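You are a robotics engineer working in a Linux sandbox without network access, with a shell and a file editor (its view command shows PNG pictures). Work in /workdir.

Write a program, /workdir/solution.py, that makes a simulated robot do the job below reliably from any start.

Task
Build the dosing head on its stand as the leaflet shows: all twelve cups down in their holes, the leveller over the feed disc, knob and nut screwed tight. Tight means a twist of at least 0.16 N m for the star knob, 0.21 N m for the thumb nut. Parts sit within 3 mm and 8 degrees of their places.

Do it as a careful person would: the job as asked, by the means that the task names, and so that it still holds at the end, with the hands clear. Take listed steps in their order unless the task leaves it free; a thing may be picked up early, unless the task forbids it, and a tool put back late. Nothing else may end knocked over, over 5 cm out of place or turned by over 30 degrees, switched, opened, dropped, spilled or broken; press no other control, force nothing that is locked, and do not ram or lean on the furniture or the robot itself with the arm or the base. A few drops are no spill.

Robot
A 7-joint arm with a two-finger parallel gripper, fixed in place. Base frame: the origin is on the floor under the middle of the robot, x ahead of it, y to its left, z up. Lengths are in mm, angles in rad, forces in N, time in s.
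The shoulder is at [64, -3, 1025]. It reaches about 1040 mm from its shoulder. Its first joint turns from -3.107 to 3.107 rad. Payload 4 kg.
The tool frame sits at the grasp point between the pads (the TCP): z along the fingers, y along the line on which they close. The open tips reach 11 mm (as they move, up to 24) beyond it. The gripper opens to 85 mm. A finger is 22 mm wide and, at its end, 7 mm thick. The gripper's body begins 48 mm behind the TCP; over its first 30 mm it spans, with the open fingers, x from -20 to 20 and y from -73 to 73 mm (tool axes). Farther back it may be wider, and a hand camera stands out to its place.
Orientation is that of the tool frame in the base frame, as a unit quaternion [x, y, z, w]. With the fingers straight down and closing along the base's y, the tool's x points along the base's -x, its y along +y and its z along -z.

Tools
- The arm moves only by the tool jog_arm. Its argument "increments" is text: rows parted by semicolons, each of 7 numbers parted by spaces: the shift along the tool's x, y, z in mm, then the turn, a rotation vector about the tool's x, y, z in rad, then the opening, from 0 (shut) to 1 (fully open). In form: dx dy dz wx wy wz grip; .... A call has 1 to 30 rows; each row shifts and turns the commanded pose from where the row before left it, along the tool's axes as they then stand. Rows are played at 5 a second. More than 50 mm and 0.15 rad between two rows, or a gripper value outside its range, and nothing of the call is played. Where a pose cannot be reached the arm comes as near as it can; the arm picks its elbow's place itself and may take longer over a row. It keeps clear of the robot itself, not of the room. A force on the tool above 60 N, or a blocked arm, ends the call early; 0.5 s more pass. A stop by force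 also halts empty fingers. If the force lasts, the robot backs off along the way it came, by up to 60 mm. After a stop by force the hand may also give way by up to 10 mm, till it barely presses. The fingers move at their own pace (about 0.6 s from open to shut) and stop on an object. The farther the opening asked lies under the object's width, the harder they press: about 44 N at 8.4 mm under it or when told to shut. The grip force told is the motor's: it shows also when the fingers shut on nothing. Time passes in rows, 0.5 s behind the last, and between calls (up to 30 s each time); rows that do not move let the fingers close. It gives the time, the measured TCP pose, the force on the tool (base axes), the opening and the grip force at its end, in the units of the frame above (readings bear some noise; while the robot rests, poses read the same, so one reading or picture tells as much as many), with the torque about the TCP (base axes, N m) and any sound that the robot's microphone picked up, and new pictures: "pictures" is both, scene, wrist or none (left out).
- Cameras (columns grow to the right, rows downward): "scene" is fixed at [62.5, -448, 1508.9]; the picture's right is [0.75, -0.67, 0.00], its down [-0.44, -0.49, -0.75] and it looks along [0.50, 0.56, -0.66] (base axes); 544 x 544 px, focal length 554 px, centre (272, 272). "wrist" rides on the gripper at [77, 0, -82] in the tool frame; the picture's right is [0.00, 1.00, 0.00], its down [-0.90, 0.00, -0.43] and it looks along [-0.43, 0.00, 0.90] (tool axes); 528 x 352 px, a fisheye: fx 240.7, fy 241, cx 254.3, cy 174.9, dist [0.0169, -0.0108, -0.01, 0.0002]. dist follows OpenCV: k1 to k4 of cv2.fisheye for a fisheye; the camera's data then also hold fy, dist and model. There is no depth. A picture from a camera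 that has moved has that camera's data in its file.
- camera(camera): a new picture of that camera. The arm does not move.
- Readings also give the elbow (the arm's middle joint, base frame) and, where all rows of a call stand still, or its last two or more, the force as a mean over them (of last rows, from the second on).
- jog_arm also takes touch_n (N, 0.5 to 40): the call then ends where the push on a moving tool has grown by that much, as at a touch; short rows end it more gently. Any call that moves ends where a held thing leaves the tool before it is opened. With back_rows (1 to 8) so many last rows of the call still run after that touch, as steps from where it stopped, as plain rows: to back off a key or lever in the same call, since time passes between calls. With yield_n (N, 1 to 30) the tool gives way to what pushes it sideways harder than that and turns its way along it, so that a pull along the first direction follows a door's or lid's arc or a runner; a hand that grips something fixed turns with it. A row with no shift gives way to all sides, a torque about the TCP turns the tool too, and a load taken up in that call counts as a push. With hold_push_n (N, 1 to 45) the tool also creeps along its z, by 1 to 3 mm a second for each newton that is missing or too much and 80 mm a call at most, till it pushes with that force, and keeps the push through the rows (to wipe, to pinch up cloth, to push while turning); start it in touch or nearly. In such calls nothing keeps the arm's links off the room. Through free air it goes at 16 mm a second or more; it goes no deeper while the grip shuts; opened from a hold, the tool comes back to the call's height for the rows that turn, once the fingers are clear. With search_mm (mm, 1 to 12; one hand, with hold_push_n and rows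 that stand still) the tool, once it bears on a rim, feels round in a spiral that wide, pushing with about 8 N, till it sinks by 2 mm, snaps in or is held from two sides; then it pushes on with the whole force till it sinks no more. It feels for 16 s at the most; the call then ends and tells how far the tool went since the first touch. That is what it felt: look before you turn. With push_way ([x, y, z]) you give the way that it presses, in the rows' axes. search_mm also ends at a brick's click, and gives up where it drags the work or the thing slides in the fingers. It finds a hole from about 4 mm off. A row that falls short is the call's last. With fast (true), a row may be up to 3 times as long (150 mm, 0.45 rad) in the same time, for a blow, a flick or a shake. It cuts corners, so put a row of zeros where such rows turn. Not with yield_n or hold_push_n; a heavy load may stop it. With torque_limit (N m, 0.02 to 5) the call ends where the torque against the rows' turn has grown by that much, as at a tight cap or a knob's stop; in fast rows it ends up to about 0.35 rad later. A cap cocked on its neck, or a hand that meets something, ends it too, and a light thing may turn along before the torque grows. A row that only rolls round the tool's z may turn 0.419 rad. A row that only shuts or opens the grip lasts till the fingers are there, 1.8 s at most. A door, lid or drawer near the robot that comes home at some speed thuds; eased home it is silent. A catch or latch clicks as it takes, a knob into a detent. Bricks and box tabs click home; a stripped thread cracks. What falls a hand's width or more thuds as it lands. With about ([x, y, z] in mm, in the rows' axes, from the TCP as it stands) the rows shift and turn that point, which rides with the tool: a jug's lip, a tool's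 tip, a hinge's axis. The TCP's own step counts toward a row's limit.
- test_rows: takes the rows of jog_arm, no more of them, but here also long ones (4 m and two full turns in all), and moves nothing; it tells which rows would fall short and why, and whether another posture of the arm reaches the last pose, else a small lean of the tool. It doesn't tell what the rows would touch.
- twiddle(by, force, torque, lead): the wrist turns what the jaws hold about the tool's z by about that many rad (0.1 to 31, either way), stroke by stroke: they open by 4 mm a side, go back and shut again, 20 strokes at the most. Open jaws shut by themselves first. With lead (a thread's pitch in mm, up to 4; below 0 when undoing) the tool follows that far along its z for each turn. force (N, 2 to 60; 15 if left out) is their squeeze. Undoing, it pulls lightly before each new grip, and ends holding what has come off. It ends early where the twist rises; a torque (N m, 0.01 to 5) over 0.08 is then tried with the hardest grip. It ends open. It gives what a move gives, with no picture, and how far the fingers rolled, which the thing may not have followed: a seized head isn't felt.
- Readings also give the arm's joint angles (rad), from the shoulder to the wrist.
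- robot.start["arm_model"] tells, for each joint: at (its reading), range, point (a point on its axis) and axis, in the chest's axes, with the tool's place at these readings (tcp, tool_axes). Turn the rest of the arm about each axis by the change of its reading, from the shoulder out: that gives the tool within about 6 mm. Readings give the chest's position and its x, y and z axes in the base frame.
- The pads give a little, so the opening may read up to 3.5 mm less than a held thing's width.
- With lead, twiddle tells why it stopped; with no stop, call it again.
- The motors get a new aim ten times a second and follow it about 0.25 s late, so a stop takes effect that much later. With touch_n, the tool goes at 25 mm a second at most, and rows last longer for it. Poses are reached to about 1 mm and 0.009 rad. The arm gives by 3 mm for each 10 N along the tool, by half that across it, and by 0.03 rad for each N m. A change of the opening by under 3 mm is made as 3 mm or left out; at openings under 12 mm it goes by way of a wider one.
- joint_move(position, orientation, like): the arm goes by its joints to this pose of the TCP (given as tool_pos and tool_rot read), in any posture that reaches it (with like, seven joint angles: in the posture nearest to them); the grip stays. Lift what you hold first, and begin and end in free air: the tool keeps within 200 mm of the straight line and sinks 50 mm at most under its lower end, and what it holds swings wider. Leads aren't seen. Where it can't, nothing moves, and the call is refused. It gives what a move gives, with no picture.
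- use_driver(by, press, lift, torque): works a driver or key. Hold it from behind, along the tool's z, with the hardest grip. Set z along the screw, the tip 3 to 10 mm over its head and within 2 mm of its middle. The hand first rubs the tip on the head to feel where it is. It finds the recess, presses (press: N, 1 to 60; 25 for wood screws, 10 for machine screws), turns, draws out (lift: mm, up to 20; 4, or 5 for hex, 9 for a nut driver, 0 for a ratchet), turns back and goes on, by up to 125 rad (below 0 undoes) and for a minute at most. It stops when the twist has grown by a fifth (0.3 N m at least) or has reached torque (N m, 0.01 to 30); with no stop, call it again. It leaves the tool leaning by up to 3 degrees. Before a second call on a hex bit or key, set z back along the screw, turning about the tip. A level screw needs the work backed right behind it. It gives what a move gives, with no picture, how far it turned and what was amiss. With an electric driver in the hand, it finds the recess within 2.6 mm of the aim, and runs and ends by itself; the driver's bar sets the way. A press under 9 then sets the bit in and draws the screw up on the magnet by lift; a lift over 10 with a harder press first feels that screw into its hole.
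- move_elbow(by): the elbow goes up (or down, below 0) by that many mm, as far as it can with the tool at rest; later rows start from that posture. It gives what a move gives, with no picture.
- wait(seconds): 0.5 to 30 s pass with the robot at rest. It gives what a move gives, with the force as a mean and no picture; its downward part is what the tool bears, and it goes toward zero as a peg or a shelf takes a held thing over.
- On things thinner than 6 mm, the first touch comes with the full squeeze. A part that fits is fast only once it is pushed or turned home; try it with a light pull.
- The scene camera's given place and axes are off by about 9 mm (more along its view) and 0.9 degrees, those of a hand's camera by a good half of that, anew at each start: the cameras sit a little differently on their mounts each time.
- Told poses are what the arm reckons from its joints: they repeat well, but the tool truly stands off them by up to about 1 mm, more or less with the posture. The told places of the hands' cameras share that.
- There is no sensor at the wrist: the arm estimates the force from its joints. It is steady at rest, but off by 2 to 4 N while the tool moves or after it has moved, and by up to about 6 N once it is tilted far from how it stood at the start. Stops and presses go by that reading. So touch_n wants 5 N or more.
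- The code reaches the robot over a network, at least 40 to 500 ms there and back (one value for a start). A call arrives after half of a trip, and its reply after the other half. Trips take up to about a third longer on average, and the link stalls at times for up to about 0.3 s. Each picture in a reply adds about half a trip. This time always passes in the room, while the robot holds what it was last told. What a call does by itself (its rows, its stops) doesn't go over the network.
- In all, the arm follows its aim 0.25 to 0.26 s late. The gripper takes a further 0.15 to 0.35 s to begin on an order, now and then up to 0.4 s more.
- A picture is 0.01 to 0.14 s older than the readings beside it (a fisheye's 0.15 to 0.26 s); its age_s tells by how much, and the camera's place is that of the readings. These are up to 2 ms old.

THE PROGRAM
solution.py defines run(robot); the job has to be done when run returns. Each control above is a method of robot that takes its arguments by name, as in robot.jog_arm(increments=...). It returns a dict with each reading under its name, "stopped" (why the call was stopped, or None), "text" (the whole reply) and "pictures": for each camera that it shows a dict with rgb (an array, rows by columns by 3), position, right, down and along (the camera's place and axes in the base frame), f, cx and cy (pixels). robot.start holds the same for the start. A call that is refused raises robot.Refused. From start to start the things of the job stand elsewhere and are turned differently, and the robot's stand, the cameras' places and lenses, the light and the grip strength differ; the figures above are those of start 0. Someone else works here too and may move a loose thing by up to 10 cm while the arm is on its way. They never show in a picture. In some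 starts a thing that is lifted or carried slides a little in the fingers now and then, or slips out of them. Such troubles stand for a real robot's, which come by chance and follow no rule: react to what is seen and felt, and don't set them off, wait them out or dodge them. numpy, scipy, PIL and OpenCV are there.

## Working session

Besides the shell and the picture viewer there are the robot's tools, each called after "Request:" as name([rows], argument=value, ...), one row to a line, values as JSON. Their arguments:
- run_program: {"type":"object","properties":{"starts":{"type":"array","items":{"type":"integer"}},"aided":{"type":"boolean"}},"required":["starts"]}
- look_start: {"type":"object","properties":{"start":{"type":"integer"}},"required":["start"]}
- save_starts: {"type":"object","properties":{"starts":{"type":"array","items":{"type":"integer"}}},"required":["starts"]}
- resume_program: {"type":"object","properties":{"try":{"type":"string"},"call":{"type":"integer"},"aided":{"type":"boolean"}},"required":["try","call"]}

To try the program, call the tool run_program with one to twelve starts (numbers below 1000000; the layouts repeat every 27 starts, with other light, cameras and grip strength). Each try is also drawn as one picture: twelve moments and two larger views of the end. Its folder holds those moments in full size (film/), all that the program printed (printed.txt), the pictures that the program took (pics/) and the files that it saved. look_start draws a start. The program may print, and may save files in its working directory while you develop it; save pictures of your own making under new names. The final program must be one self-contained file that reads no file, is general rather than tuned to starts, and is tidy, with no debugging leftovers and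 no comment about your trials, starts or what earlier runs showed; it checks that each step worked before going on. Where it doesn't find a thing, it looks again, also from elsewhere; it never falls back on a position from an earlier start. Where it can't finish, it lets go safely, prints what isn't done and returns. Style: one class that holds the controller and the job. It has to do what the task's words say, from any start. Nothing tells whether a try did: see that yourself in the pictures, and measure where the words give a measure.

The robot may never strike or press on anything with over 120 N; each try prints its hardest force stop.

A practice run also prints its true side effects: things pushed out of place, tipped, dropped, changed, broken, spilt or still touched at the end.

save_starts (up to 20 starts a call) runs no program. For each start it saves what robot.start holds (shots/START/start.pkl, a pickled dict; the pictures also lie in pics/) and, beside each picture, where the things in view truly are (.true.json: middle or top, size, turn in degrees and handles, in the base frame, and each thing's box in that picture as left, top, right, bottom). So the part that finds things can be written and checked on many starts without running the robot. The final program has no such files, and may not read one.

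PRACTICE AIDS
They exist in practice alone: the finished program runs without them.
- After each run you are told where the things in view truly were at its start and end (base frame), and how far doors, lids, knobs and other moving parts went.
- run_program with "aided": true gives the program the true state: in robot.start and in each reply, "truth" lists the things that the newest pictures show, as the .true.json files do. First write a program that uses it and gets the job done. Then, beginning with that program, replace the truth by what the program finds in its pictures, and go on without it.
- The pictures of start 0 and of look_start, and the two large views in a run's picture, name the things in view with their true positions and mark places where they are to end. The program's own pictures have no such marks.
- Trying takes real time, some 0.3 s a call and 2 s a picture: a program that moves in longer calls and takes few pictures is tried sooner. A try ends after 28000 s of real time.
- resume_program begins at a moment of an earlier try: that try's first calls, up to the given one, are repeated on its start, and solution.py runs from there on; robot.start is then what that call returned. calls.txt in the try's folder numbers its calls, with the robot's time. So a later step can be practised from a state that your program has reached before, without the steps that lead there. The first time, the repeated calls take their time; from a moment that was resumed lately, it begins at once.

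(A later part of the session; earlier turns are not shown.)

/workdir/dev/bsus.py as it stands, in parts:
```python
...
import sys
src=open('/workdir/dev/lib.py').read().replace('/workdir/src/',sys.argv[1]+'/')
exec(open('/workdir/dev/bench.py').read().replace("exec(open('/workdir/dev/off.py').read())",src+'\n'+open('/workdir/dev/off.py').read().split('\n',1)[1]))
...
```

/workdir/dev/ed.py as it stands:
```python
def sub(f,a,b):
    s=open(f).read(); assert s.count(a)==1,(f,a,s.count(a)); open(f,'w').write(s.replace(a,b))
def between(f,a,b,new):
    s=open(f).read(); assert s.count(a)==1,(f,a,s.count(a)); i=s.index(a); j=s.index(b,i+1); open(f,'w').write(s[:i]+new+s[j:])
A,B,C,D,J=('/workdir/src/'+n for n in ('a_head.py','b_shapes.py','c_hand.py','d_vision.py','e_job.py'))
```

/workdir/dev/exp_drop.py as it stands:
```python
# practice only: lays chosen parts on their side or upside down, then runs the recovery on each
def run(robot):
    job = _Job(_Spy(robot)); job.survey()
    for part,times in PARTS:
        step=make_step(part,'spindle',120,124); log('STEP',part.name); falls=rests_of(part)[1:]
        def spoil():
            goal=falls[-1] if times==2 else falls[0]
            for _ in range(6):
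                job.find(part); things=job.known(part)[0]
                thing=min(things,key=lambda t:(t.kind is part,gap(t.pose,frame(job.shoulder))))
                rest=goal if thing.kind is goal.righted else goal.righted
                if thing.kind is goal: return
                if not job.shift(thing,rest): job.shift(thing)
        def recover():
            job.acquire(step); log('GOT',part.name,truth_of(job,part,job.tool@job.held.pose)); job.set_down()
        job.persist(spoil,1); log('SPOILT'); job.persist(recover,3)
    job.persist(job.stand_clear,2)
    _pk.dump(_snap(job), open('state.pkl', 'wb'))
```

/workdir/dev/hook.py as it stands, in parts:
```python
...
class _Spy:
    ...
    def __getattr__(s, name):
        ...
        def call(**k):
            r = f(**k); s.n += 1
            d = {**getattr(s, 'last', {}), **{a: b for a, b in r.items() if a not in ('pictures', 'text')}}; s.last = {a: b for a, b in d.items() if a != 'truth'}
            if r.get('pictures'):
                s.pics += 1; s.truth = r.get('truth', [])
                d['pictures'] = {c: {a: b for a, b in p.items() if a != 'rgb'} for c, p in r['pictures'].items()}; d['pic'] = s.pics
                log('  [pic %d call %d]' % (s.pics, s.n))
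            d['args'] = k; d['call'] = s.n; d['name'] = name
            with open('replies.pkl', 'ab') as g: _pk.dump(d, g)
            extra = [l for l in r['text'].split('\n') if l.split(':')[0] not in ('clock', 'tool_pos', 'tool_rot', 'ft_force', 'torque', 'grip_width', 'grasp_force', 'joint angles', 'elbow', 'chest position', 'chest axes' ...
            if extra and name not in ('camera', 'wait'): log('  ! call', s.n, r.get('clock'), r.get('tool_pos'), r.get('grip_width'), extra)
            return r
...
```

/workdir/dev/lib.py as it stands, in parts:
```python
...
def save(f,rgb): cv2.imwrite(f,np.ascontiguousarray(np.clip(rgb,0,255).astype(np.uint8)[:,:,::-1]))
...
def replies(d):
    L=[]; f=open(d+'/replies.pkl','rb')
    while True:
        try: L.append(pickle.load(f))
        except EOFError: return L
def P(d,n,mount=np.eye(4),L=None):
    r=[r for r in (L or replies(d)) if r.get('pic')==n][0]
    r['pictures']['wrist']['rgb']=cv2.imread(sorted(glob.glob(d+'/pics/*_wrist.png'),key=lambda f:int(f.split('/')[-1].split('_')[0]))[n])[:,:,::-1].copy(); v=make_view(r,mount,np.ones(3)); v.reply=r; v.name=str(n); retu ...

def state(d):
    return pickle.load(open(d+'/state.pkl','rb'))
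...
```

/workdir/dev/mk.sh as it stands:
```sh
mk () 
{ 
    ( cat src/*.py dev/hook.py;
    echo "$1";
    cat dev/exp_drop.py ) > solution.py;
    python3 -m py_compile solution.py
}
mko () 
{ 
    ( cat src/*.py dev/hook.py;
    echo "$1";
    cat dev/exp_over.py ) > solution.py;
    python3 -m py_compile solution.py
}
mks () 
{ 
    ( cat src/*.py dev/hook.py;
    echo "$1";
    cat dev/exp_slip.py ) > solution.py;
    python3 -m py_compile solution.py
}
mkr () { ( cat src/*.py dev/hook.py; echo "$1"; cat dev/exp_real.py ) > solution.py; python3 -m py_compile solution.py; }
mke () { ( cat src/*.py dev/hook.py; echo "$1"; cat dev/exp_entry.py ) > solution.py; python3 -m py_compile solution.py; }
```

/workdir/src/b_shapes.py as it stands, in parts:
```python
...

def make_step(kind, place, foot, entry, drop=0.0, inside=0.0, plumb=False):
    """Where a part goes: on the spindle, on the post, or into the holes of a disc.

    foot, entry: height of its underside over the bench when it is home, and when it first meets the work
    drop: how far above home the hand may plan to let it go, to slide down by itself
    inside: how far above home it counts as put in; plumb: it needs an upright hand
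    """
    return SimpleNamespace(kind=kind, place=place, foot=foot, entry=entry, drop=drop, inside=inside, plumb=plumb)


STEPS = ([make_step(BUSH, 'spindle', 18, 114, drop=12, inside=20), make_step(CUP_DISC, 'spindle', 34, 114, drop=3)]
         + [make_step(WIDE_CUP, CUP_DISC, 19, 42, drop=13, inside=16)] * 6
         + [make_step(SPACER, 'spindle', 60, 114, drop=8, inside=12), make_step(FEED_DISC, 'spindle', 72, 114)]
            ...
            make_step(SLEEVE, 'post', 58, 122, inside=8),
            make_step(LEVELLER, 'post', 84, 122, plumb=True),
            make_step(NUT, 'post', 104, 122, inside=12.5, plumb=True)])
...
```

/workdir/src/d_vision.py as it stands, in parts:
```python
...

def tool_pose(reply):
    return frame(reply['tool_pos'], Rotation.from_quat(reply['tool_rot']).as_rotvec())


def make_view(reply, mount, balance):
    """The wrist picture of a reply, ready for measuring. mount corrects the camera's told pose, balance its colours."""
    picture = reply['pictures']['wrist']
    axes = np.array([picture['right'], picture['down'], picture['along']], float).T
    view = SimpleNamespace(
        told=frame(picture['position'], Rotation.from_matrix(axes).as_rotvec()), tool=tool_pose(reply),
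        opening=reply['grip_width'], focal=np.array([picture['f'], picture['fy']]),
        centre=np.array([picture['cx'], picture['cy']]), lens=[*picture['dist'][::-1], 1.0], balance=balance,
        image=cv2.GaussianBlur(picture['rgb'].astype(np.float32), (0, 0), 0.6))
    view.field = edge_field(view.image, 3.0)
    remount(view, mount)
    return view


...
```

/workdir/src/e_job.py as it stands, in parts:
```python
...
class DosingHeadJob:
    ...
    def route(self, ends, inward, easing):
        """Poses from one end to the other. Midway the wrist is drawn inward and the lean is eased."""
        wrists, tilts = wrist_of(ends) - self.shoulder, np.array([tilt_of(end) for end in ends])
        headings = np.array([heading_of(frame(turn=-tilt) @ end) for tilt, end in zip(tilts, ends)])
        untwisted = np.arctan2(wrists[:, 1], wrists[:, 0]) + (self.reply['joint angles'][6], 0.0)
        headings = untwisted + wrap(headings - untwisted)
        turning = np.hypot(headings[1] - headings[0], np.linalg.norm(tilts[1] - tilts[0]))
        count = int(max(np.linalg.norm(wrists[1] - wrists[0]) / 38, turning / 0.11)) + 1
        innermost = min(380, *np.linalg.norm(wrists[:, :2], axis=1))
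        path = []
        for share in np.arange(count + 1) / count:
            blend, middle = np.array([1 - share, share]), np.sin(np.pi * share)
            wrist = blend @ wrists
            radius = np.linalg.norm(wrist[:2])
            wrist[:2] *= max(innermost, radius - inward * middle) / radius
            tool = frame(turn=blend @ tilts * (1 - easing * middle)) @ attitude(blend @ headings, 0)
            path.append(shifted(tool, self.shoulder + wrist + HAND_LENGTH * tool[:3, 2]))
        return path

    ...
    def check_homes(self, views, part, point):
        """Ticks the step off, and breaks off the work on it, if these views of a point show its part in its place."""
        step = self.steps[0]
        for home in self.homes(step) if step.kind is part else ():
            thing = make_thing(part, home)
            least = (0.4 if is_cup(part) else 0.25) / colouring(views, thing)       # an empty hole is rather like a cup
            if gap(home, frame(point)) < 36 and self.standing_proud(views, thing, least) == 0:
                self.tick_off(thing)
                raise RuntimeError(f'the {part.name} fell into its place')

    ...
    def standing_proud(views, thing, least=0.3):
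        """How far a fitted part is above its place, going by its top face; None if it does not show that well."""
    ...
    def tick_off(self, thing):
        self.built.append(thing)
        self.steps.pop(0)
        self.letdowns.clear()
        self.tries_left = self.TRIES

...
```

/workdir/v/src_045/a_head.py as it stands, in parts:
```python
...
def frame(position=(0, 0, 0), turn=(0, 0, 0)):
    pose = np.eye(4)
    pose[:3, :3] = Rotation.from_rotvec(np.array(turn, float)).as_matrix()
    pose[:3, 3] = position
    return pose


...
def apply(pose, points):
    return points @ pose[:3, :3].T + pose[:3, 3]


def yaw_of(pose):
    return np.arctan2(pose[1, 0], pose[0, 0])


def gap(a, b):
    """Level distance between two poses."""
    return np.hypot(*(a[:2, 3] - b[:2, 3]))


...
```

```bash
cd /workdir && python3 - <<'EOF'
exec(open('/workdir/dev/lib.py').read())
d='/workdir/runs/045_start2700'; L=replies(d); S=state(d)
n=[r['pic'] for r in L if r['call']==809][0]
v=P(d,n,S['mount'],L)
print(S['leaflet'][:3,3],yaw_of(S['leaflet']),S['stand'][:3,3],v.reply['joint angles'],v.reply['elbow'],v.camera[:3,3], apply(np.linalg.inv(S['leaflet']),v.camera[:3,3]))
for r in L:
    if 806<=r['call']<=813: print(r['call'],r['tool_pos'],r['torque'],r['ft_force'],r['joint angles'])
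print([(t['name'],t['centre'],t.get('tilt')) for t in v.reply['truth'] if 'cup' not in t['name']])
save('/tmp/a.png',cv2.resize(v.image,None,fx=2,fy=2))
EOF
```

```text
[833.4  99.6 740. ] 0.11835723370313644 [665.75 210.45 740.  ] [0.134, 0.852, -0.112, 1.011, 0.087, 1.285, -0.106] [374.0, 36.8, 1302.9] [739.75 121.17 991.01] [-90.45  32.47 251.01]
806 [665.7, 113.6, 907.4] [0.3, -0.29, -0.14] [-2.8, -2.6, -0.7] [0.136, 0.852, -0.11, 1.0, 0.087, 1.297, -0.106]
807 [666.2, 113.3, 905.4] [0.27, -0.2, -0.14] [-2.1, -2.1, 3.4] [0.134, 0.852, -0.112, 1.009, 0.087, 1.285, -0.106]
808 [666.0, 113.2, 905.3] [0.28, -0.21, -0.12] [-2.2, -2.2, 3.5] [0.134, 0.852, -0.112, 1.011, 0.087, 1.285, -0.106]
809 [666.0, 113.2, 905.3] [0.28, -0.21, -0.12] [-2.2, -2.2, 3.5] [0.134, 0.852, -0.112, 1.011, 0.087, 1.285, -0.106]
810 [665.7, 112.6, 904.9] [0.22, -0.13, -0.11] [-3.8, -3.2, 12.4] [0.134, 0.848, -0.11, 1.018, 0.089, 1.276, -0.108]
811 [664.0, 115.0, 888.0] [0.09, -0.43, -0.12] [-2.4, -0.9, 1.1] [0.136, 0.864, -0.112, 1.04, 0.089, 1.246, -0.103]
812 [663.9, 113.4, 906.8] [0.05, -0.06, -0.07] [-1.5, -1.0, 0.2] [0.134, 0.85, -0.112, 1.007, 0.087, 1.295, -0.099]
813 [599.0, -0.2, 854.8] [-0.01, -0.22, -0.1] [-1.6, -1.3, 1.1] [-0.068, 0.73, -0.112, 1.436, 0.087, 0.981, -0.075]
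[('thrust bush', [665.0, 210.0, 766.0], 0), ('dose spacer', [665.0, 210.0, 806.0], 0), ('feed disc', [665.0, 210.0, 824.0], 0)]
```

View /tmp/a.png

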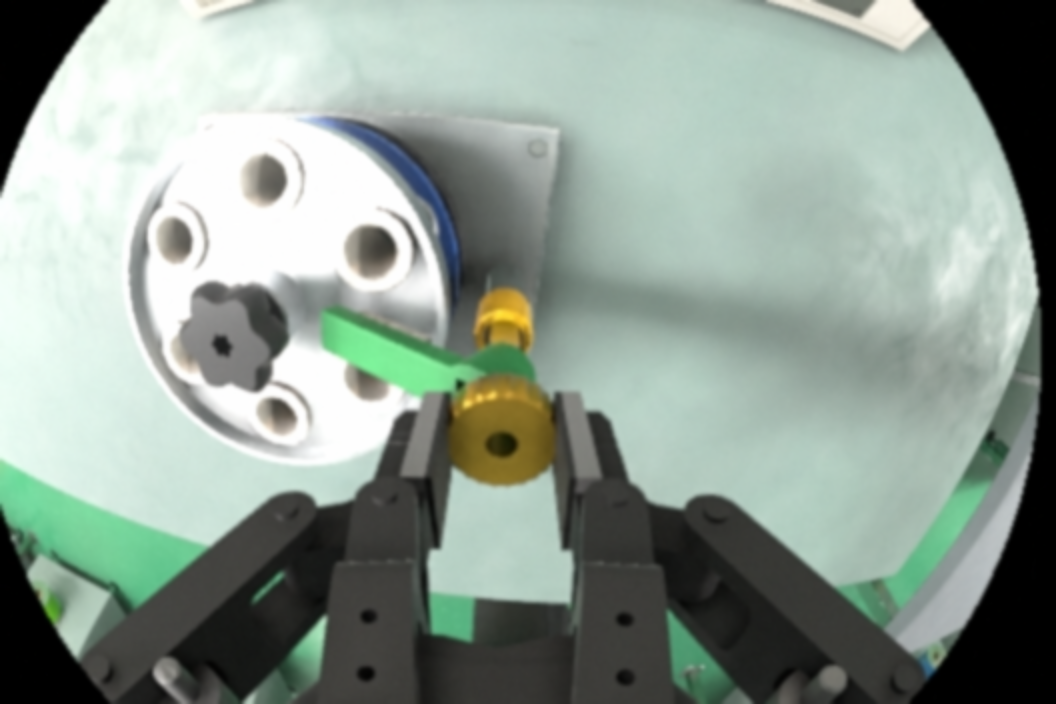

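```bash
cd /workdir && for d in runs/045_*; do grep -B1 "fell into" $d/log.txt | grep -v '^--' | paste - - | sed 's/SETBACK the//; s/fell into its place//; s/proud//' | awk -v d=${d##*start} '{print $0, d}'; done | awk -F'\t' '{print $2 "|" $1}' | sort | awk -F'|' '{split($1,a," "); k=a[1] a[2]; gsub(/[0-9]/,"",k); if(k!=last){printf "\n%s: ",k; last=k}; gsub(/ +/," ",$2); printf "%s;",$2}'
```

```text
cupdisc:  [0. 0. 0. 0.] 0.86 0.86 0.34; [0. 0. 0. 0.] 0.86 0.86 0.35; [0. 0. 0. 0.] 0.85 0.85 0.36; [ 0. 0. -1. 0.] 0.84 0.84 0.34; [0. 0. 1. 0.] 0.88 0.88 0.35; [0. 0. 0. 0.] 0.86 0.86 0.34;
dosespacer:  [0. 0. 0. 0.] 0.75 0.75 0.36; [0. 0. 0. 0.] 0.69 0.69 0.37; [0. 0. 1. 0.] 0.69 0.69 0.39; [0. 0. 0. 0.] 0.72 0.72 0.36; [0. 0. 2. 0.] 0.68 0.68 0.36; [0. 0. 0. 0.] 0.69 0.69 0.37;
feeddisc:  [0. 0. 1. 0.] 0.84 0.84 0.3; [0. 0. 0. 0.] 0.86 0.86 0.29; [0. 0. 0. 0.] 0.79 0.79 0.3; [0. 0. 0. 0.] 0.85 0.85 0.3; [0. 0. 0. 0.] 0.84 0.84 0.29; [0. 0. 0. 0.] 0.84 0.84 0.31;
leveller:  [ 0. 0. 11. 0.] 0.47 0.4 0.36; [0. 0. 1. 0.] 0.71 0.71 0.31; [0. 1. 6. 0.] 0.73 0.71 0.29; [0. 0. 2. 0.] 0.73 0.73 0.29; [0. 0. 4. 0.] 0.71 0.7 0.3;
narrowcup:  [ 0. 0. -1. 0.] 0.84 0.84 0.47; [-1. 0. -2. 0.] 0.7 0.7 0.46; [-1. 0. 0. 0.] 0.71 0.71 0.47; [0. 0. 0. 0.] 0.71 0.71 0.44; [ 0. 0. -2. 0.] 0.71 0.71 0.46; [0. 0. 0. 0.] 0.65 0.65 0.44; [ 0. 0. -1. 0.] 0.85 0.85 0.47; [ 0. 0. -2. 0.] 0.84 0.84 0.46; [ 0. 0. -3. 0.] 0.87 0.87 0.47; [0. 0. 0. 0.] 0.74 0.74 0.43; [ 0. 0. -1. 0.] 0.83 0.83 0.49; [ 0. 0. -2. 0.] 0.75 0.75 0.48;
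postsleeve:  [0. 0. 1. 0.] 0.76 0.76 0.35; [ 0. 0. -1. 0.] 0.72 0.72 0.38; [0. 1. 1. 0.] 0.71 0.71 0.43; [0. 0. 1. 0.] 0.76 0.76 0.36; [0. 0. 1. 0.] 0.76 0.76 0.37; [0. 0. 2. 0.] 0.73 0.73 0.4;
thrustbush:  [0. 0. 2. 0.] 0.72 0.72 0.46; [ 0. 0. -2. 0.] 0.61 0.61 0.38; [0. 0. 3. 0.] 0.59 0.59 0.37; [0. 1. 0. 0.] 0.58 0.58 0.35; [0. 0. 0. 0.] 0.59 0.59 0.37; [ 0. 0. -2. 0.] 0.59 0.59 0.35;
widecup:  [ 1. 0. -1. 0.] 0.89 0.89 0.64; [ 1. 0. -2. 0.] 0.92 0.92 0.53; [ 0. 0. -2. 0.] 0.94 0.94 0.55; [0. 0. 0. 0.] 0.92 0.92 0.59; [ 0. 0. -2. 0.] 0.96 0.96 0.74; [0. 0. 0. 0.] 0.96 0.96 0.64; [ 0. 0. -1. 0.] 0.94 0.94 0.7; [0. 1. 0. 0.] 0.91 0.91 0.63; [ 0. 0. -1. 0.] 0.92 0.92 0.76; [-1. 0. -1. 0.] 0.89 0.89 0.69; [ 0. 0. -2. 0.] 0.92 0.92 0.58; [ 0. 0. -2. 0.] 0.92 0.92 0.66;
```

```bash
cd /workdir && python3 - <<'EOF'
exec(open('dev/ed.py').read())
sub(B,"drop=0.0, inside=0.0, plumb=False):","drop=0.0, inside=0.0, plumb=False, seen=0.47):")
sub(B,"plumb: it needs an upright hand\n","plumb: it needs an upright hand\n    seen: how well it has to show in its place to count as having fallen in\n")
sub(B,"drop=drop, inside=inside, plumb=plumb)","drop=drop, inside=inside, plumb=plumb,\n                           seen=seen)")
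sub(B,"drop=13, inside=16)","drop=13, inside=16, seen=0.72)")
sub(B,"84, 122, plumb=True)","84, 122, plumb=True, seen=0.6)")
between(J,"            least = (0.4 if is_cup","                self.tick_off(thing)","            if gap(home, frame(point)) < 36 and self.standing_proud(views, thing, step.seen) == 0:\n")
EOF
awk 'length>120 && !/#DEV/' src/*.py; source dev/mk.sh; mke "OFF=1.2; WHICH=(0,1,3,8,9,12,16,17,18,19)"; sed -n 108,116p runs/045_start61/log.txt; python3 - <<'EOF'
exec(open('/workdir/dev/lib.py').read())
L=replies('/workdir/runs/045_start61')
for r in L:
    if 305<r['clock']<328: print(r['call'],r['name'],r['tool_pos'],r['ft_force'],r['grip_width'],(r['stopped'] or '')[:20])
EOF
```

```text
grasp [ 0.12  0.42 22.4 ] [ 0.05  0.47 22.4 ] [0.69] 37.4
release [639.7 153.2 759. ] 3.0 6.6
  [pic 46 call 192]
hold [0.7] 0.8 [0.01 0.01 1.1 ] 0.81 [ 0.02 -2.1  -0.11] [0.   0.03] true-believed [-0.9  1.1 -0.9] tilt 0 1.57 
disc [666.08 108.11] -90.2 [0.86]
entry [-0.01 -0.44 25.9 ]
lowered 22.2 6.6
  [pic 47 call 199]
hold [0.51] 0.67 [-0.   -0.02 -2.06] 0.73 [ 0.52  2.12 -1.58] [-0.   -0.06] true-believed [-0.8 -1.1  1.2] tilt 11 1.57 
191 wait [639.9, 153.8, 833.5] [1.1, -0.9, -0.9] 37.4 
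192 camera [639.9, 153.8, 833.5] [1.1, -0.9, -0.9] 37.4 
193 jog_arm [640.5, 151.9, 826.8] [0.0, -0.7, -1.2] 37.4 
194 jog_arm [640.1, 153.0, 823.2] [0.1, -0.7, -0.8] 37.4 
195 jog_arm [641.4, 153.5, 820.1] [0.1, -1.0, -0.3] 37.4 stopped in row 1: th
196 jog_arm [640.7, 153.4, 819.5] [-0.6, 0.6, -0.6] 37.4 stopped in row 1: th
197 jog_arm [640.6, 152.5, 822.1] [0.0, 0.3, -0.9] 37.4 
198 wait [640.6, 152.9, 822.4] [0.6, 0.5, -0.8] 37.4 
199 camera [640.6, 152.9, 822.4] [0.6, 0.5, -0.8] 37.4 
200 jog_arm [640.5, 153.5, 822.0] [0.3, 0.1, -1.1] 37.4 
201 jog_arm [640.6, 153.8, 819.6] [-0.6, -0.2, 0.2] 37.4 stopped in row 1: th
202 jog_arm [640.9, 152.8, 822.2] [-0.2, -0.5, -1.6] 37.4 
203 jog_arm [641.4, 152.8, 820.6] [-0.6, -1.1, -1.2] 37.4 stopped in row 1: th
204 jog_arm [640.9, 153.9, 821.6] [0.9, -0.8, -2.6] 37.4 
205 jog_arm [640.4, 156.4, 817.7] [-0.5, 0.9, -0.3] 37.4 stopped in row 1: th
206 jog_arm [640.2, 152.0, 821.7] [-0.2, -0.4, -1.5] 37.4 
207 jog_arm [639.7, 154.3, 818.9] [0.2, 0.1, 0.5] 37.4 stopped in row 1: th
208 jog_arm [638.8, 151.8, 821.7] [0.7, -0.1, -1.5] 37.4 
209 jog_arm [639.7, 153.1, 819.6] [0.7, -0.5, 0.8] 37.4 stopped in row 1: th
210 jog_arm [638.8, 151.5, 822.1] [0.0, -0.1, -1.2] 37.4 
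211 jog_arm [639.8, 152.4, 819.6] [-0.5, -0.2, -0.2] 37.4 stopped in row 1: th
212 jog_arm [640.2, 151.2, 821.8] [-0.3, -0.9, -1.3] 37.4 
213 jog_arm [641.0, 152.0, 820.3] [-0.2, -0.8, 0.9] 37.4 stopped in row 1: th
```

Request:
run_program(starts=[2700,57,61,65,69,74], aided=true)

```text
start 2700: the program ran to its end; ended at 3138 s after 1470 calls; force stops 0; side effects: none; picture: runs/046_start2700/film.png
truly, at the start (base frame, mm): thrust bush middle [460.0, 93.0, 748.0], turned 13.0 degrees; cup disc middle [686.0, 387.0, 753.0], turned 22.0 degrees; wide cup middle [429.0, 151.0, 754.0], turned 83.0 degrees; wide cup middle [448.0, 378.0, 754.0], turned -81.0 degrees; wide cup middle [545.0, 397.0, 754.0], turned -6.0 degrees; wide cup middle [401.0, 312.0, 754.0], turned 8.0 degrees; wide cup middle [563.0, 585.0, 754.0], turned 171.0 degrees; wide cup middle [521.0, 662.0, 754.0], turned 146.0 degrees; dose spacer middle [439.0, 466.0, 746.0], turned -22.0 degrees; feed disc middle [676.0, -32.0, 752.0], turned -110.0 degrees; narrow cup middle [530.0, 317.0, 763.0], turned -65.0 degrees; narrow cup middle [541.0, 91.0, 763.0], turned -105.0 degrees; narrow cup middle [570.0, -261.0, 763.0], turned -167.0 degrees; narrow cup middle [619.0, -196.0, 763.0], turned -84.0 degrees; narrow cup middle [800.0, -170.0, 763.0], turned 66.0 degrees; narrow cup middle [430.0, -112.0, 763.0], turned 152.0 degrees
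truly, at the end (base frame, mm): cup disc middle [665.0, 210.0, 787.0], turned 29.0 degrees; wide cup middle [690.0, 164.0, 773.0], turned 169.0 degrees; wide cup middle [638.0, 165.0, 773.0], turned 79.0 degrees; wide cup middle [612.0, 211.0, 773.0], turned 72.0 degrees; feed disc middle [665.0, 210.0, 824.0], turned -91.0 degrees; narrow cup middle [691.0, 164.0, 799.0], turned -42.0 degrees; narrow cup middle [639.0, 255.0, 799.0], turned -140.0 degrees; narrow cup middle [612.0, 211.0, 799.0], turned -108.0 degrees; narrow cup middle [638.0, 165.0, 799.0], turned -68.0 degrees; narrow cup middle [692.0, 254.0, 799.0], turned 140.0 degrees; narrow cup middle [717.0, 208.0, 799.0], turned -139.0 degrees; post sleeve middle [665.0, 113.0, 811.0], turned 156.0 degrees; leaf leveller middle [665.0, 141.0, 835.0], turned -90.0 degrees; star knob middle [665.0, 210.0, 848.0], turned -59.0 degrees; thumb nut middle [665.0, 113.0, 861.0], turned 148.0 degrees
Setback: the thrust bush slipped out of the fingers.
Setback: the thrust bush fell into its place.
Setback: the cup disc slipped out of the fingers.
Setback: the cup disc fell into its place.
Setback: the wide cup slipped out of the fingers.
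Setback: the wide cup fell into its place.
Setback: the dose spacer slipped out of the fingers.
Setback: the dose spacer fell into its place.
Setback: the feed disc slipped out of the fingers.
Setback: the feed disc fell into its place.
Setback: the narrow cup stands 10 mm proud.
Setback: the narrow cup cannot be put down as it is held.
Setback: the narrow cup slipped out of the fingers.
Setback: the star knob slipped out of the fingers.
Setback: the star knob slipped out of the fingers.
Setback: the post sleeve slipped out of the fingers.
Setback: the post sleeve fell into its place.
Setback: the leveller slipped out of the fingers.
Setback: the leveller slipped out of the fingers.
Setback: the leveller slipped out of the fingers.
Setback: the leveller fell into its place.
Setback: the thumb nut slipped out of the fingers.
Setback: the thumb nut slipped out of the fingers.
Setback: the arm did not arrive (stopped in row 1: the arm was blocked; the commanded pose is now the measured one).
Setback: the thumb nut slipped out of the fingers.
Setback: the arm did not arrive (stopped in row 1: the arm was blocked; the commanded pose is now the measured one).
Setback: the arm did not arrive (stopped in row 1: the arm was blocked; the commanded pose is now the measured one).
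Setback: the arm did not arrive (stopped in row 1: the arm was blocked; the commanded pose is now the measured one).
Setback: the arm did not arrive (stopped in row 1: the arm was blocked; the commanded pose is now the measured one).
Setback: the arm did not arrive (stopped in row 1: the arm was blocked; the commanded pose is now the measured one).
Not fitted: thumb nut.

start 57: the program ran to its end; ended at 2415 s after 1095 calls; force stops 0; side effects: none; picture: runs/046_start57/film.png
truly, at the start (base frame, mm): thrust bush middle [411.0, 198.0, 748.0], turned 40.0 degrees; cup disc middle [431.0, 421.0, 753.0], turned -25.0 degrees; wide cup middle [199.0, 472.0, 754.0], turned 58.0 degrees; wide cup middle [212.0, 280.0, 754.0], turned -80.0 degrees; wide cup middle [327.0, 552.0, 754.0], turned 179.0 degrees; wide cup middle [348.0, 297.0, 754.0], turned 66.0 degrees; wide cup middle [495.0, 125.0, 754.0], turned -115.0 degrees; wide cup middle [265.0, 377.0, 754.0], turned -150.0 degrees; dose spacer middle [523.0, 25.0, 746.0], turned -137.0 degrees; feed disc middle [782.0, 131.0, 752.0], turned 26.0 degrees; narrow cup middle [817.0, -16.0, 763.0], turned -55.0 degrees; narrow cup middle [622.0, -104.0, 763.0], turned -1.0 degrees; narrow cup middle [688.0, -44.0, 763.0], turned -43.0 degrees; narrow cup middle [654.0, 59.0, 763.0], turned 80.0 degrees; narrow cup middle [928.0, -22.0, 763.0], turned 70.0 degrees; narrow cup middle [729.0, -115.0, 763.0], turned 161.0 degrees
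truly, at the end (base frame, mm): cup disc middle [605.0, 265.0, 787.0], turned -45.0 degrees; wide cup middle [568.0, 228.0, 773.0], turned -14.0 degrees; wide cup middle [618.0, 215.0, 773.0], turned -157.0 degrees; feed disc middle [605.0, 265.0, 824.0], turned 17.0 degrees; narrow cup middle [640.0, 302.0, 800.0], turned 9.0 degrees; narrow cup middle [619.0, 215.0, 800.0], turned 85.0 degrees; narrow cup middle [568.0, 227.0, 799.0], turned -7.0 degrees; narrow cup middle [590.0, 315.0, 800.0], turned 109.0 degrees; narrow cup middle [656.0, 253.0, 800.0], turned 41.0 degrees; narrow cup middle [554.0, 277.0, 799.0], turned 166.0 degrees; post sleeve middle [673.0, 197.0, 811.0], turned -82.0 degrees; leaf leveller middle [654.0, 215.0, 835.0], turned -45.0 degrees; star knob middle [605.0, 265.0, 848.0], turned -135.0 degrees; thumb nut middle [673.0, 197.0, 854.0], turned 18.0 degrees
Setback: the thrust bush slipped out of the fingers.
Setback: the thrust bush fell into its place.
Setback: the cup disc slipped out of the fingers.
Setback: the cup disc fell into its place.
Setback: the wide cup slipped out of the fingers.
Setback: the wide cup fell into its place.
Setback: the dose spacer slipped out of the fingers.
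Setback: the dose spacer fell into its place.
Setback: the feed disc slipped out of the fingers.
Setback: the feed disc fell into its place.
Setback: the narrow cup slipped out of the fingers.
Setback: the narrow cup fell into its place.
Setback: the star knob slipped out of the fingers.
Setback: the star knob slipped out of the fingers.
Setback: the post sleeve slipped out of the fingers.
Setback: the post sleeve fell into its place.
Setback: the leveller slipped out of the fingers.
Setback: the leveller slipped out of the fingers.
Setback: the leveller fell into its place.
Setback: the thumb nut slipped out of the fingers.
Setback: the arm did not arrive (None).
Setback: the thumb nut slipped out of the fingers.
Setback: the arm did not arrive (None).
The dosing head is built.

start 61: the program ran to its end; ended at 2229 s after 1088 calls; force stops 0; side effects: none; picture: runs/046_start61/film.png
truly, at the start (base frame, mm): thrust bush middle [462.0, 506.0, 748.0], turned 103.0 degrees; cup disc middle [732.0, 292.0, 753.0], turned -96.0 degrees; wide cup middle [476.0, 385.0, 754.0], turned 170.0 degrees; wide cup middle [508.0, 160.0, 754.0], turned 73.0 degrees; wide cup middle [441.0, 257.0, 754.0], turned 172.0 degrees; wide cup middle [470.0, 79.0, 754.0], turned 0.0 degrees; wide cup middle [563.0, 485.0, 754.0], turned 18.0 degrees; wide cup middle [544.0, 403.0, 754.0], turned -93.0 degrees; dose spacer middle [549.0, -45.0, 746.0], turned -121.0 degrees; feed disc middle [701.0, -163.0, 752.0], turned -100.0 degrees; narrow cup middle [405.0, 46.0, 763.0], turned -9.0 degrees; narrow cup middle [491.0, -148.0, 763.0], turned 9.0 degrees; narrow cup middle [570.0, -115.0, 763.0], turned 39.0 degrees; narrow cup middle [476.0, -262.0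, 763.0], turned 69.0 degrees; narrow cup middle [506.0, 12.0, 763.0], turned 179.0 degrees; narrow cup middle [584.0, -319.0, 763.0], turned 176.0 degrees
truly, at the end (base frame, mm): cup disc middle [665.0, 110.0, 787.0], turned -90.0 degrees; wide cup middle [639.0, 155.0, 773.0], turned -104.0 degrees; wide cup middle [639.0, 65.0, 773.0], turned 165.0 degrees; wide cup middle [691.0, 156.0, 773.0], turned -161.0 degrees; wide cup middle [613.0, 110.0, 773.0], turned -70.0 degrees; feed disc middle [665.0, 110.0, 824.0], turned -90.0 degrees; narrow cup middle [718.0, 110.0, 799.0], turned 2.0 degrees; narrow cup middle [691.0, 155.0, 799.0], turned 53.0 degrees; narrow cup middle [613.0, 110.0, 799.0], turned 87.0 degrees; narrow cup middle [692.0, 65.0, 799.0], turned 21.0 degrees; narrow cup middle [639.0, 155.0, 799.0], turned 108.0 degrees; narrow cup middle [638.0, 65.0, 799.0], turned -103.0 degrees; post sleeve middle [664.0, 13.0, 811.0], turned -36.0 degrees; leaf leveller middle [487.0, -77.0, 750.0], turned 80.0 degrees; star knob middle [665.0, 110.0, 848.0], turned -115.0 degrees; thumb nut middle [778.0, -41.0, 748.0], turned -106.0 degrees
Setback: the thrust bush slipped out of the fingers.
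Setback: the thrust bush fell into its place.
Setback: the cup disc slipped out of the fingers.
Setback: the cup disc fell into its place.
Setback: the wide cup slipped out of the fingers.
Setback: the wide cup fell into its place.
Setback: the dose spacer slipped out of the fingers.
Setback: the dose spacer fell into its place.
Setback: the feed disc slipped out of the fingers.
Setback: the feed disc fell into its place.
Setback: the narrow cup slipped out of the fingers.
Setback: the narrow cup fell into its place.
Setback: the star knob slipped out of the fingers.
Setback: the star knob slipped out of the fingers.
Setback: the post sleeve slipped out of the fingers.
Setback: the post sleeve fell into its place.
Setback: the leveller slipped out of the fingers.
Setback: the toppled leveller cannot be put down as it is held.
Setback: the toppled leveller cannot be put down as it is held.
Setback: the toppled leveller cannot be put down as it is held.
Setback: the toppled leveller cannot be put down as it is held.
Setback: the toppled leveller cannot be put down as it is held.
Setback: the toppled leveller cannot be put down as it is held.
Not fitted: leveller, thumb nut.

start 65: the program ran to its end; ended at 2298 s after 1057 calls; force stops 0; side effects: none; picture: runs/046_start65/film.png
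truly, at the start (base frame, mm): thrust bush middle [532.0, 381.0, 748.0], turned -57.0 degrees; cup disc middle [700.0, 482.0, 753.0], turned -123.0 degrees; wide cup middle [474.0, 371.0, 754.0], turned -10.0 degrees; wide cup middle [592.0, 634.0, 754.0], turned 135.0 degrees; wide cup middle [490.0, 475.0, 754.0], turned 63.0 degrees; wide cup middle [564.0, 309.0, 754.0], turned 92.0 degrees; wide cup middle [486.0, 544.0, 754.0], turned -165.0 degrees; wide cup middle [714.0, 279.0, 754.0], turned 178.0 degrees; dose spacer middle [436.0, 19.0, 746.0], turned -34.0 degrees; feed disc middle [635.0, -70.0, 752.0], turned -4.0 degrees; narrow cup middle [494.0, 245.0, 763.0], turned 20.0 degrees; narrow cup middle [472.0, -237.0, 763.0], turned -110.0 degrees; narrow cup middle [475.0, -48.0, 763.0], turned -80.0 degrees; narrow cup middle [479.0, -169.0, 763.0], turned 157.0 degrees; narrow cup middle [552.0, 181.0, 763.0], turned -13.0 degrees; narrow cup middle [625.0, -363.0, 763.0], turned -127.0 degrees
truly, at the end (base frame, mm): cup disc middle [665.0, 160.0, 787.0], turned -90.0 degrees; wide cup middle [612.0, 160.0, 773.0], turned 44.0 degrees; wide cup middle [639.0, 115.0, 773.0], turned 105.0 degrees; wide cup middle [691.0, 206.0, 773.0], turned 122.0 degrees; wide cup middle [639.0, 205.0, 773.0], turned -150.0 degrees; feed disc middle [665.0, 160.0, 824.0], turned 31.0 degrees; narrow cup middle [691.0, 115.0, 799.0], turned 172.0 degrees; narrow cup middle [638.0, 205.0, 799.0], turned -96.0 degrees; narrow cup middle [717.0, 161.0, 799.0], turned -45.0 degrees; narrow cup middle [691.0, 206.0, 799.0], turned -168.0 degrees; narrow cup middle [639.0, 115.0, 799.0], turned -143.0 degrees; narrow cup middle [613.0, 160.0, 799.0], turned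 -80.0 degrees; post sleeve middle [665.0, 63.0, 811.0], turned -61.0 degrees; leaf leveller middle [665.0, 90.0, 835.0], turned -91.0 degrees; star knob middle [665.0, 160.0, 848.0], turned -180.0 degrees; thumb nut middle [665.0, 63.0, 854.0], turned 79.0 degrees
Setback: the thrust bush slipped out of the fingers.
Setback: the thrust bush fell into its place.
Setback: the cup disc slipped out of the fingers.
Setback: the cup disc fell into its place.
Setback: the wide cup slipped out of the fingers.
Setback: the wide cup fell into its place.
Setback: the dose spacer slipped out of the fingers.
Setback: the dose spacer fell into its place.
Setback: the feed disc slipped out of the fingers.
Setback: the feed disc fell into its place.
Setback: the narrow cup slipped out of the fingers.
Setback: the star knob slipped out of the fingers.
Setback: the star knob slipped out of the fingers.
Setback: the post sleeve slipped out of the fingers.
Setback: the post sleeve fell into its place.
Setback: the leveller slipped out of the fingers.
Setback: the leveller fell into its place.
Setback: the thumb nut slipped out of the fingers.
Setback: the thumb nut slipped out of the fingers.
Setback: the arm did not arrive (None).
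The dosing head is built.

start 69: the program ran to its end; ended at 19721 s after 6849 calls; force stops 0; side effects: none; picture: runs/046_start69/film.png
truly, at the start (base frame, mm): thrust bush middle [561.0, 121.0, 748.0], turned -51.0 degrees; cup disc middle [471.0, 508.0, 753.0], turned -34.0 degrees; wide cup middle [325.0, 429.0, 754.0], turned 148.0 degrees; wide cup middle [485.0, 303.0, 754.0], turned -169.0 degrees; wide cup middle [272.0, 671.0, 754.0], turned -81.0 degrees; wide cup middle [305.0, 315.0, 754.0], turned 16.0 degrees; wide cup middle [437.0, 355.0, 754.0], turned -50.0 degrees; wide cup middle [354.0, 633.0, 754.0], turned 123.0 degrees; dose spacer middle [635.0, 140.0, 746.0], turned 88.0 degrees; feed disc middle [821.0, 157.0, 752.0], turned -61.0 degrees; narrow cup middle [513.0, 218.0, 763.0], turned -89.0 degrees; narrow cup middle [659.0, 83.0, 763.0], turned 64.0 degrees; narrow cup middle [700.0, -91.0, 763.0], turned -90.0 degrees; narrow cup middle [602.0, 37.0, 763.0], turned 17.0 degrees; narrow cup middle [821.0, -51.0, 763.0], turned 41.0 degrees; narrow cup middle [693.0, -17.0, 763.0], turned -125.0 degrees
truly, at the end (base frame, mm): cup disc middle [605.0, 336.0, 787.0], turned -45.0 degrees; wide cup middle [618.0, 286.0, 773.0], turned 150.0 degrees; wide cup middle [654.0, 322.0, 773.0], turned -98.0 degrees; wide cup middle [554.0, 349.0, 773.0], turned -121.0 degrees; wide cup middle [569.0, 300.0, 773.0], turned -86.0 degrees; feed disc middle [604.0, 336.0, 824.0], turned -45.0 degrees; narrow cup middle [642.0, 373.0, 799.0], turned -32.0 degrees; narrow cup middle [591.0, 387.0, 799.0], turned 121.0 degrees; narrow cup middle [568.0, 300.0, 799.0], turned -15.0 degrees; narrow cup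 middle [618.0, 285.0, 799.0], turned 84.0 degrees; narrow cup middle [655.0, 323.0, 799.0], turned 28.0 degrees; narrow cup middle [554.0, 350.0, 799.0], turned -84.0 degrees; post sleeve middle [673.0, 268.0, 811.0], turned -128.0 degrees; leaf leveller middle [682.0, 171.0, 750.0], turned 52.0 degrees; star knob middle [604.0, 336.0, 848.0], turned -134.0 degrees; thumb nut middle [507.0, 98.0, 748.0], turned 79.0 degrees
Setback: the thrust bush slipped out of the fingers.
Setback: the thrust bush fell into its place.
Setback: the cup disc slipped out of the fingers.
Setback: the cup disc fell into its place.
Setback: the wide cup slipped out of the fingers.
Setback: the wide cup slipped out of the fingers.
Setback: the wide cup fell into its place.
Setback: the dose spacer slipped out of the fingers.
Setback: the dose spacer fell into its place.
Setback: the feed disc slipped out of the fingers.
Setback: the narrow cup slipped out of the fingers.
Setback: the narrow cup fell into its place.
Setback: the star knob slipped out of the fingers.
Setback: the star knob slipped out of the fingers.
Setback: the post sleeve slipped out of the fingers.
Setback: the post sleeve fell into its place.
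Setback: the leveller slipped out of the fingers.
Setback: the arm did not arrive (None).
Setback: no leveller was found.
Setback: the leveller could not be taken.
Setback: no leveller was found.
Setback: the leveller could not be taken.
Setback: the arm did not arrive (None).
Not fitted: leveller, thumb nut.

start 74: the program ran to its end; ended at 1828 s after 835 calls; force stops 0; side effects: none; picture: runs/046_start74/film.png
truly, at the start (base frame, mm): thrust bush middle [531.0, 15.0, 748.0], turned 162.0 degrees; cup disc middle [791.0, 358.0, 753.0], turned -91.0 degrees; wide cup middle [510.0, 246.0, 754.0], turned -7.0 degrees; wide cup middle [645.0, 565.0, 754.0], turned -69.0 degrees; wide cup middle [551.0, 460.0, 754.0], turned -168.0 degrees; wide cup middle [681.0, 493.0, 754.0], turned -108.0 degrees; wide cup middle [531.0, 381.0, 754.0], turned -93.0 degrees; wide cup middle [419.0, 471.0, 754.0], turned -118.0 degrees; dose spacer middle [449.0, 380.0, 746.0], turned -67.0 degrees; feed disc middle [620.0, -122.0, 752.0], turned -89.0 degrees; narrow cup middle [556.0, 135.0, 763.0], turned 140.0 degrees; narrow cup middle [463.0, 2.0, 763.0], turned -107.0 degrees; narrow cup middle [475.0, -372.0, 763.0], turned 44.0 degrees; narrow cup middle [482.0, -249.0, 763.0], turned 41.0 degrees; narrow cup middle [499.0, -97.0, 763.0], turned -112.0 degrees; narrow cup middle [638.0, -319.0, 763.0], turned -177.0 degrees
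truly, at the end (base frame, mm): cup disc middle [665.0, 110.0, 787.0], turned -91.0 degrees; wide cup middle [640.0, 156.0, 773.0], turned -163.0 degrees; wide cup middle [691.0, 155.0, 773.0], turned 147.0 degrees; wide cup middle [613.0, 111.0, 773.0], turned -133.0 degrees; wide cup middle [639.0, 65.0, 773.0], turned -117.0 degrees; feed disc middle [665.0, 110.0, 824.0], turned -91.0 degrees; narrow cup middle [717.0, 108.0, 809.0], turned 140.0 degrees; narrow cup middle [640.0, 156.0, 799.0], turned -135.0 degrees; narrow cup middle [692.0, 154.0, 799.0], turned 53.0 degrees; narrow cup middle [639.0, 65.0, 799.0], turned 95.0 degrees; narrow cup middle [691.0, 65.0, 799.0], turned -122.0 degrees; narrow cup middle [613.0, 111.0, 799.0], turned -134.0 degrees; post sleeve middle [665.0, 13.0, 811.0], turned -171.0 degrees; leaf leveller middle [665.0, 40.0, 835.0], turned -90.0 degrees; star knob middle [665.0, 110.0, 848.0], turned 114.0 degrees; thumb nut middle [665.0, 13.0, 854.0], turned -26.0 degrees
Setback: the thrust bush slipped out of the fingers.
Setback: the thrust bush fell into its place.
Setback: the cup disc slipped out of the fingers.
Setback: the cup disc fell into its place.
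Setback: the wide cup slipped out of the fingers.
Setback: the wide cup fell into its place.
Setback: the dose spacer slipped out of the fingers.
Setback: the dose spacer fell into its place.
Setback: the feed disc slipped out of the fingers.
Setback: the feed disc fell into its place.
Setback: the narrow cup slipped out of the fingers.
Setback: the narrow cup fell into its place.
Setback: the star knob slipped out of the fingers.
Setback: the post sleeve slipped out of the fingers.
Setback: the post sleeve fell into its place.
Setback: the leveller slipped out of the fingers.
Setback: the leveller fell into its place.
Setback: the thumb nut slipped out of the fingers.
Setback: the arm did not arrive (None).
Setback: the thumb nut slipped out of the fingers.
The dosing head is built.
```

```bash
cd /workdir; ls -l --time-style=full-iso runs/046_*/log.txt runs/045_*/log.txt solution.py | awk '{print $7,$9}'; grep -h END runs/046_*/log.txt runs/045_*/log.txt | tr '\n' ';'; f() { awk "/^STEP $2/{p=1} /^STEP $3/{p=0} p" runs/046_start$1/log.txt | grep -v '\[pic' | grep -v '^seen' | cut -c1-${5:-190} | head -$4; }; echo; echo == 2700 nut; f 2700 'thumb nut' xx 60 | grep -E '^(proud|susp|SETB|release|twid|lowered)'; echo == 57 nut;  f 57 'thumb nut' xx 60 | grep -E '^(proud|susp|SETB)' | head -8;  echo == 74 narrow; grep -B3 "narrow cup fell" runs/046_start74/log.txt; grep -A14 "^STEP narrow" runs/046_start74/log.txt | grep -E "^(proud|release)"
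```

```text
10:00:22.463265814 runs/045_start2700/log.txt
12:01:37.538879345 runs/045_start57/log.txt
10:02:17.824835288 runs/045_start61/log.txt
09:54:24.014906643 runs/045_start62/log.txt
09:56:24.680767227 runs/045_start66/log.txt
09:51:32.343464401 runs/045_start73/log.txt
13:18:12.499745944 runs/046_start2700/log.txt
12:53:35.797424253 runs/046_start57/log.txt
12:56:46.422747031 runs/046_start61/log.txt
12:54:46.880593056 runs/046_start65/log.txt
18:23:48.493006014 runs/046_start69/log.txt
12:46:46.912528964 runs/046_start74/log.txt
12:17:59.742314671 solution.py
END cpu 1303 left 1;END cpu 300 left 0;END cpu 620 left 2;END cpu 435 left 0;END cpu 10827 left 2;END cpu 273 left 0;END cpu 209 left 0;END cpu 3762 left 0;END cpu 368 left 1;END cpu 77 left 0;END cpu 101 left 0;END cpu 64 left 0;
== 2700 nut
release [666.1 113.3 844. ] 0.4 0.0
SETBACK the thumb nut slipped out of the fingers 
proud [ 0.  0. 10.  0.] 0.76 0.41 0.47
suspects 24 [('slanting thumb nut', [666.0, 113.0, 858.0], 0.5, (0.41, 0.05, 0.39))] 
release [541.8  15.4 750.1] 0.1 0.0
SETBACK the thumb nut slipped out of the fingers 
proud [0. 0. 9. 0.] 0.75 0.42 0.47
suspects 24 [('slanting thumb nut', [668.0, 113.0, 856.0], 0.42, (0.29, 0.05, 0.47))] 
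release [597.    0.  738.3] 0.0 0.0
SETBACK the arm did not arrive (stopped in row 1: the arm was blocked; the commanded pose is now the measured one) 
release [649.9  -8.8 740. ] 0.0 0.0
SETBACK the thumb nut slipped out of the fingers 
proud [ 0.  0. 10.  0.] 0.78 0.39 0.47
suspects 24 [('slanting thumb nut', [666.0, 112.0, 855.0], 0.5, (0.36, 0.07, 0.57))] 
release [597.    0.  738.3] 0.1 0.3
SETBACK the arm did not arrive (stopped in row 1: the arm was blocked; the commanded pose is now the measured one) 
release [649.9  -8.8 740. ] 0.0 0.0
SETBACK the arm did not arrive (stopped in row 1: the arm was blocked; the commanded pose is now the measured one) 
== 57 nut
SETBACK the thumb nut slipped out of the fingers 
proud [ 0.  0. 10.  0.] 0.81 0.37 0.47
suspects 24 [('slanting thumb nut', [674.0, 197.0, 855.0], 0.57, (0.4, 0.09, 0.55))] 
SETBACK the arm did not arrive (None) 
suspects 24 [('thumb nut', [652.0, 36.0, 740.0], 0.7, (0.39, 0.01, 0.76)), ('toppled thumb nut', [667.0, 61.0, 740.0], 0.02, (0.04, 0.0, 0.08)), ('toppled thumb nut', [632.0, 58.0, 740.0], 0
SETBACK the thumb nut slipped out of the fingers 
proud [ 0.  0. 10.  0.] 0.8 0.36 0.47
suspects 24 [('slanting thumb nut', [674.0, 197.0, 855.0], 0.5, (0.37, 0.08, 0.54))] 
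== 74 narrow
  [pic 104 call 454]
  [pic 105 call 458]
proud [-1.  0.  0.  0.] 0.48 0.48 0.47
SETBACK the narrow cup fell into its place 
release [613.6 110.5 776. ] 7.0 17.6
release [691.6 155.2 776. ] 7.1 17.7
release [717.8 110.  776. ] 6.2 13.7
proud [ 0.  0. -3.  0.] 0.42 0.42 0.47
proud [-1.  0.  0.  0.] 0.44 0.44 0.47
release [639.9  65.4 776. ] 7.0 17.6
release [691.9  65.2 776. ] 7.1 17.6
release [639.6 155.3 776. ] 7.2 17.7
```

```bash
cd /workdir && f() { awk "/^STEP $2/{p=1} /^STEP $3/{p=0} p" runs/046_start$1/log.txt | grep -v '^seen' | cut -c1-${5:-230} | head -$4; }; echo == 61; f 61 leveller xx 60 | sed -n '/DROPPED/,$p' | head -24; echo == 69; f 69 leveller xx 90 | sed -n '/DROPPED/,$p' | grep -v '\[pic' | head -16; f 69 leveller xx 90 | sed -n '/DROPPED/,$p' | grep -m1 pic
```

```text
== 61
DROPPED at 7.1 [1.26 0.62 0.  ]
SETBACK the leveller slipped out of the fingers 
STEP leveller 1352.2
  [pic 165 call 728]
  [pic 166 call 732]
  [pic 167 call 737]
proud [ 0.  0. -3.  0.] 0.12 0.12 0.6
suspects 24 [('slanting leveller', [719.0, 6.0, 751.0], 0.04, (0.09, 0.01, 0.12)), ('upturned leveller', [676.0, 15.0, 749.0], 0.03, (0.07, 0.03, 0.12)), ('upturned leveller', [695.0, 61.0, 817.0], 0.03, (0.08, 0.03, 0.1))] 
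  [pic 168 call 740]
  [pic 169 call 743]
  [pic 170 call 746]
suspects 264 [('toppled leveller', [746.0, -39.0, 740.0], 0.63, (0.42, 0.03, 0.74)), ('toppled leveller', [795.0, 47.0, 740.0], 0.18, (0.2, 0.02, 0.3)), ('leveller', [396.0, 123.0, 740.0], 0.17, (0.18, 0.0, 0.25))] 
  [pic 171 call 750]
  [pic 172 call 754]
  [pic 173 call 759]
suspects 24 [('toppled leveller', [745.0, -38.0, 740.0], 0.58, (0.42, 0.02, 0.67)), ('toppled leveller', [792.0, 39.0, 740.0], 0.2, (0.16, 0.0, 0.29)), ('toppled leveller', [724.0, -66.0, 740.0], 0.16, (0.12, 0.0, 0.22))] 
plan toppled leveller 100.0 None
plan toppled leveller 4.2 (0.1, 77, 4)
  [pic 174 call 763]
  [pic 175 call 766]
sure toppled leveller 0.63
  [pic 176 call 769]
grasp [-1.37  0.74 15.44] [-1.39 -0.04 15.44] [0.66] 77.2
release [ 547.2 -188.8  740. ] 0.1 0.0
== 69
DROPPED at 17.7 [-0.13 -1.87  0.  ]
SETBACK the leveller slipped out of the fingers 
STEP leveller 2600.6
proud [ 0.  0. -2.  0.] 0.16 0.16 0.6
suspects 24 [('slanting leveller', [658.0, 324.0, 740.0], 0.04, (0.09, 0.01, 0.13)), ('upturned leveller', [652.0, 323.0, 818.0], 0.04, (0.09, 0.03, 0.13)), ('slanting leveller', [653.0, 327.0, 740.0], 0.03, (0.08, 0.01, 0.1))] 
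suspects 264 [('leveller', [677.0, 195.0, 740.0], 0.33, (0.35, 0.01, 0.62)), ('toppled leveller', [504.0, 24.0, 740.0], 0.31, (0.32, 0.02, 0.47)), ('toppled leveller', [430.0, 97.0, 740.0], 0.26, (0.26, 0.02, 0.4))] 
suspects 24 [('leveller', [677.0, 195.0, 740.0], 0.43, (0.42, 0.01, 0.57)), ('leveller', [677.0, 195.0, 740.0], 0.18, (0.26, 0.0, 0.53)), ('leveller', [677.0, 195.0, 740.0], 0.17, (0.26, 0.01, 0.52))] 
plan leveller 3.4 (0.0, 18.5, 8)
plan leveller 7.4 (0.0, 18.5, 8)
sure leveller 0.71
forget leveller [676. 195.]
suspects 24 [('leveller', [676.0, 194.0, 740.0], 0.3, (0.43, 0.01, 0.69)), ('leveller', [676.0, 194.0, 740.0], 0.19, (0.33, 0.01, 0.57)), ('leveller', [676.0, 194.0, 740.0], 0.18, (0.28, 0.01, 0.52))] 
suspects 264 [('leveller', [676.0, 194.0, 740.0], 0.26, (0.38, 0.01, 0.54)), ('toppled leveller', [574.0, -47.0, 740.0], 0.22, (0.21, 0.01, 0.38)), ('toppled leveller', [516.0, 10.0, 740.0], 0.22, (0.22, 0.04, 0.42))] 
suspects 24 [('leveller', [676.0, 194.0, 740.0], 0.29, (0.31, 0.01, 0.66)), ('leveller', [676.0, 194.0, 740.0], 0.19, (0.28, 0.01, 0.57))] 
suspects 24 [('upturned leveller', [588.0, -63.0, 740.0], 0.14, (0.13, 0.02, 0.22)), ('upturned leveller', [559.0, -34.0, 740.0], 0.1, (0.11, 0.01, 0.17)), ('upturned leveller', [538.0, -10.0, 740.0], 0.09, (0.17, 0.03, 0.24))] 
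suspects 24 [('upturned leveller', [499.0, 29.0, 740.0], 0.17, (0.17, 0.03, 0.25)), ('upturned leveller', [470.0, 57.0, 740.0], 0.15, (0.17, 0.03, 0.25)), ('upturned leveller', [481.0, 43.0, 740.0], 0.11, (0.2, 0.01, 0.27))] 
  [pic 241 call 1054]
```

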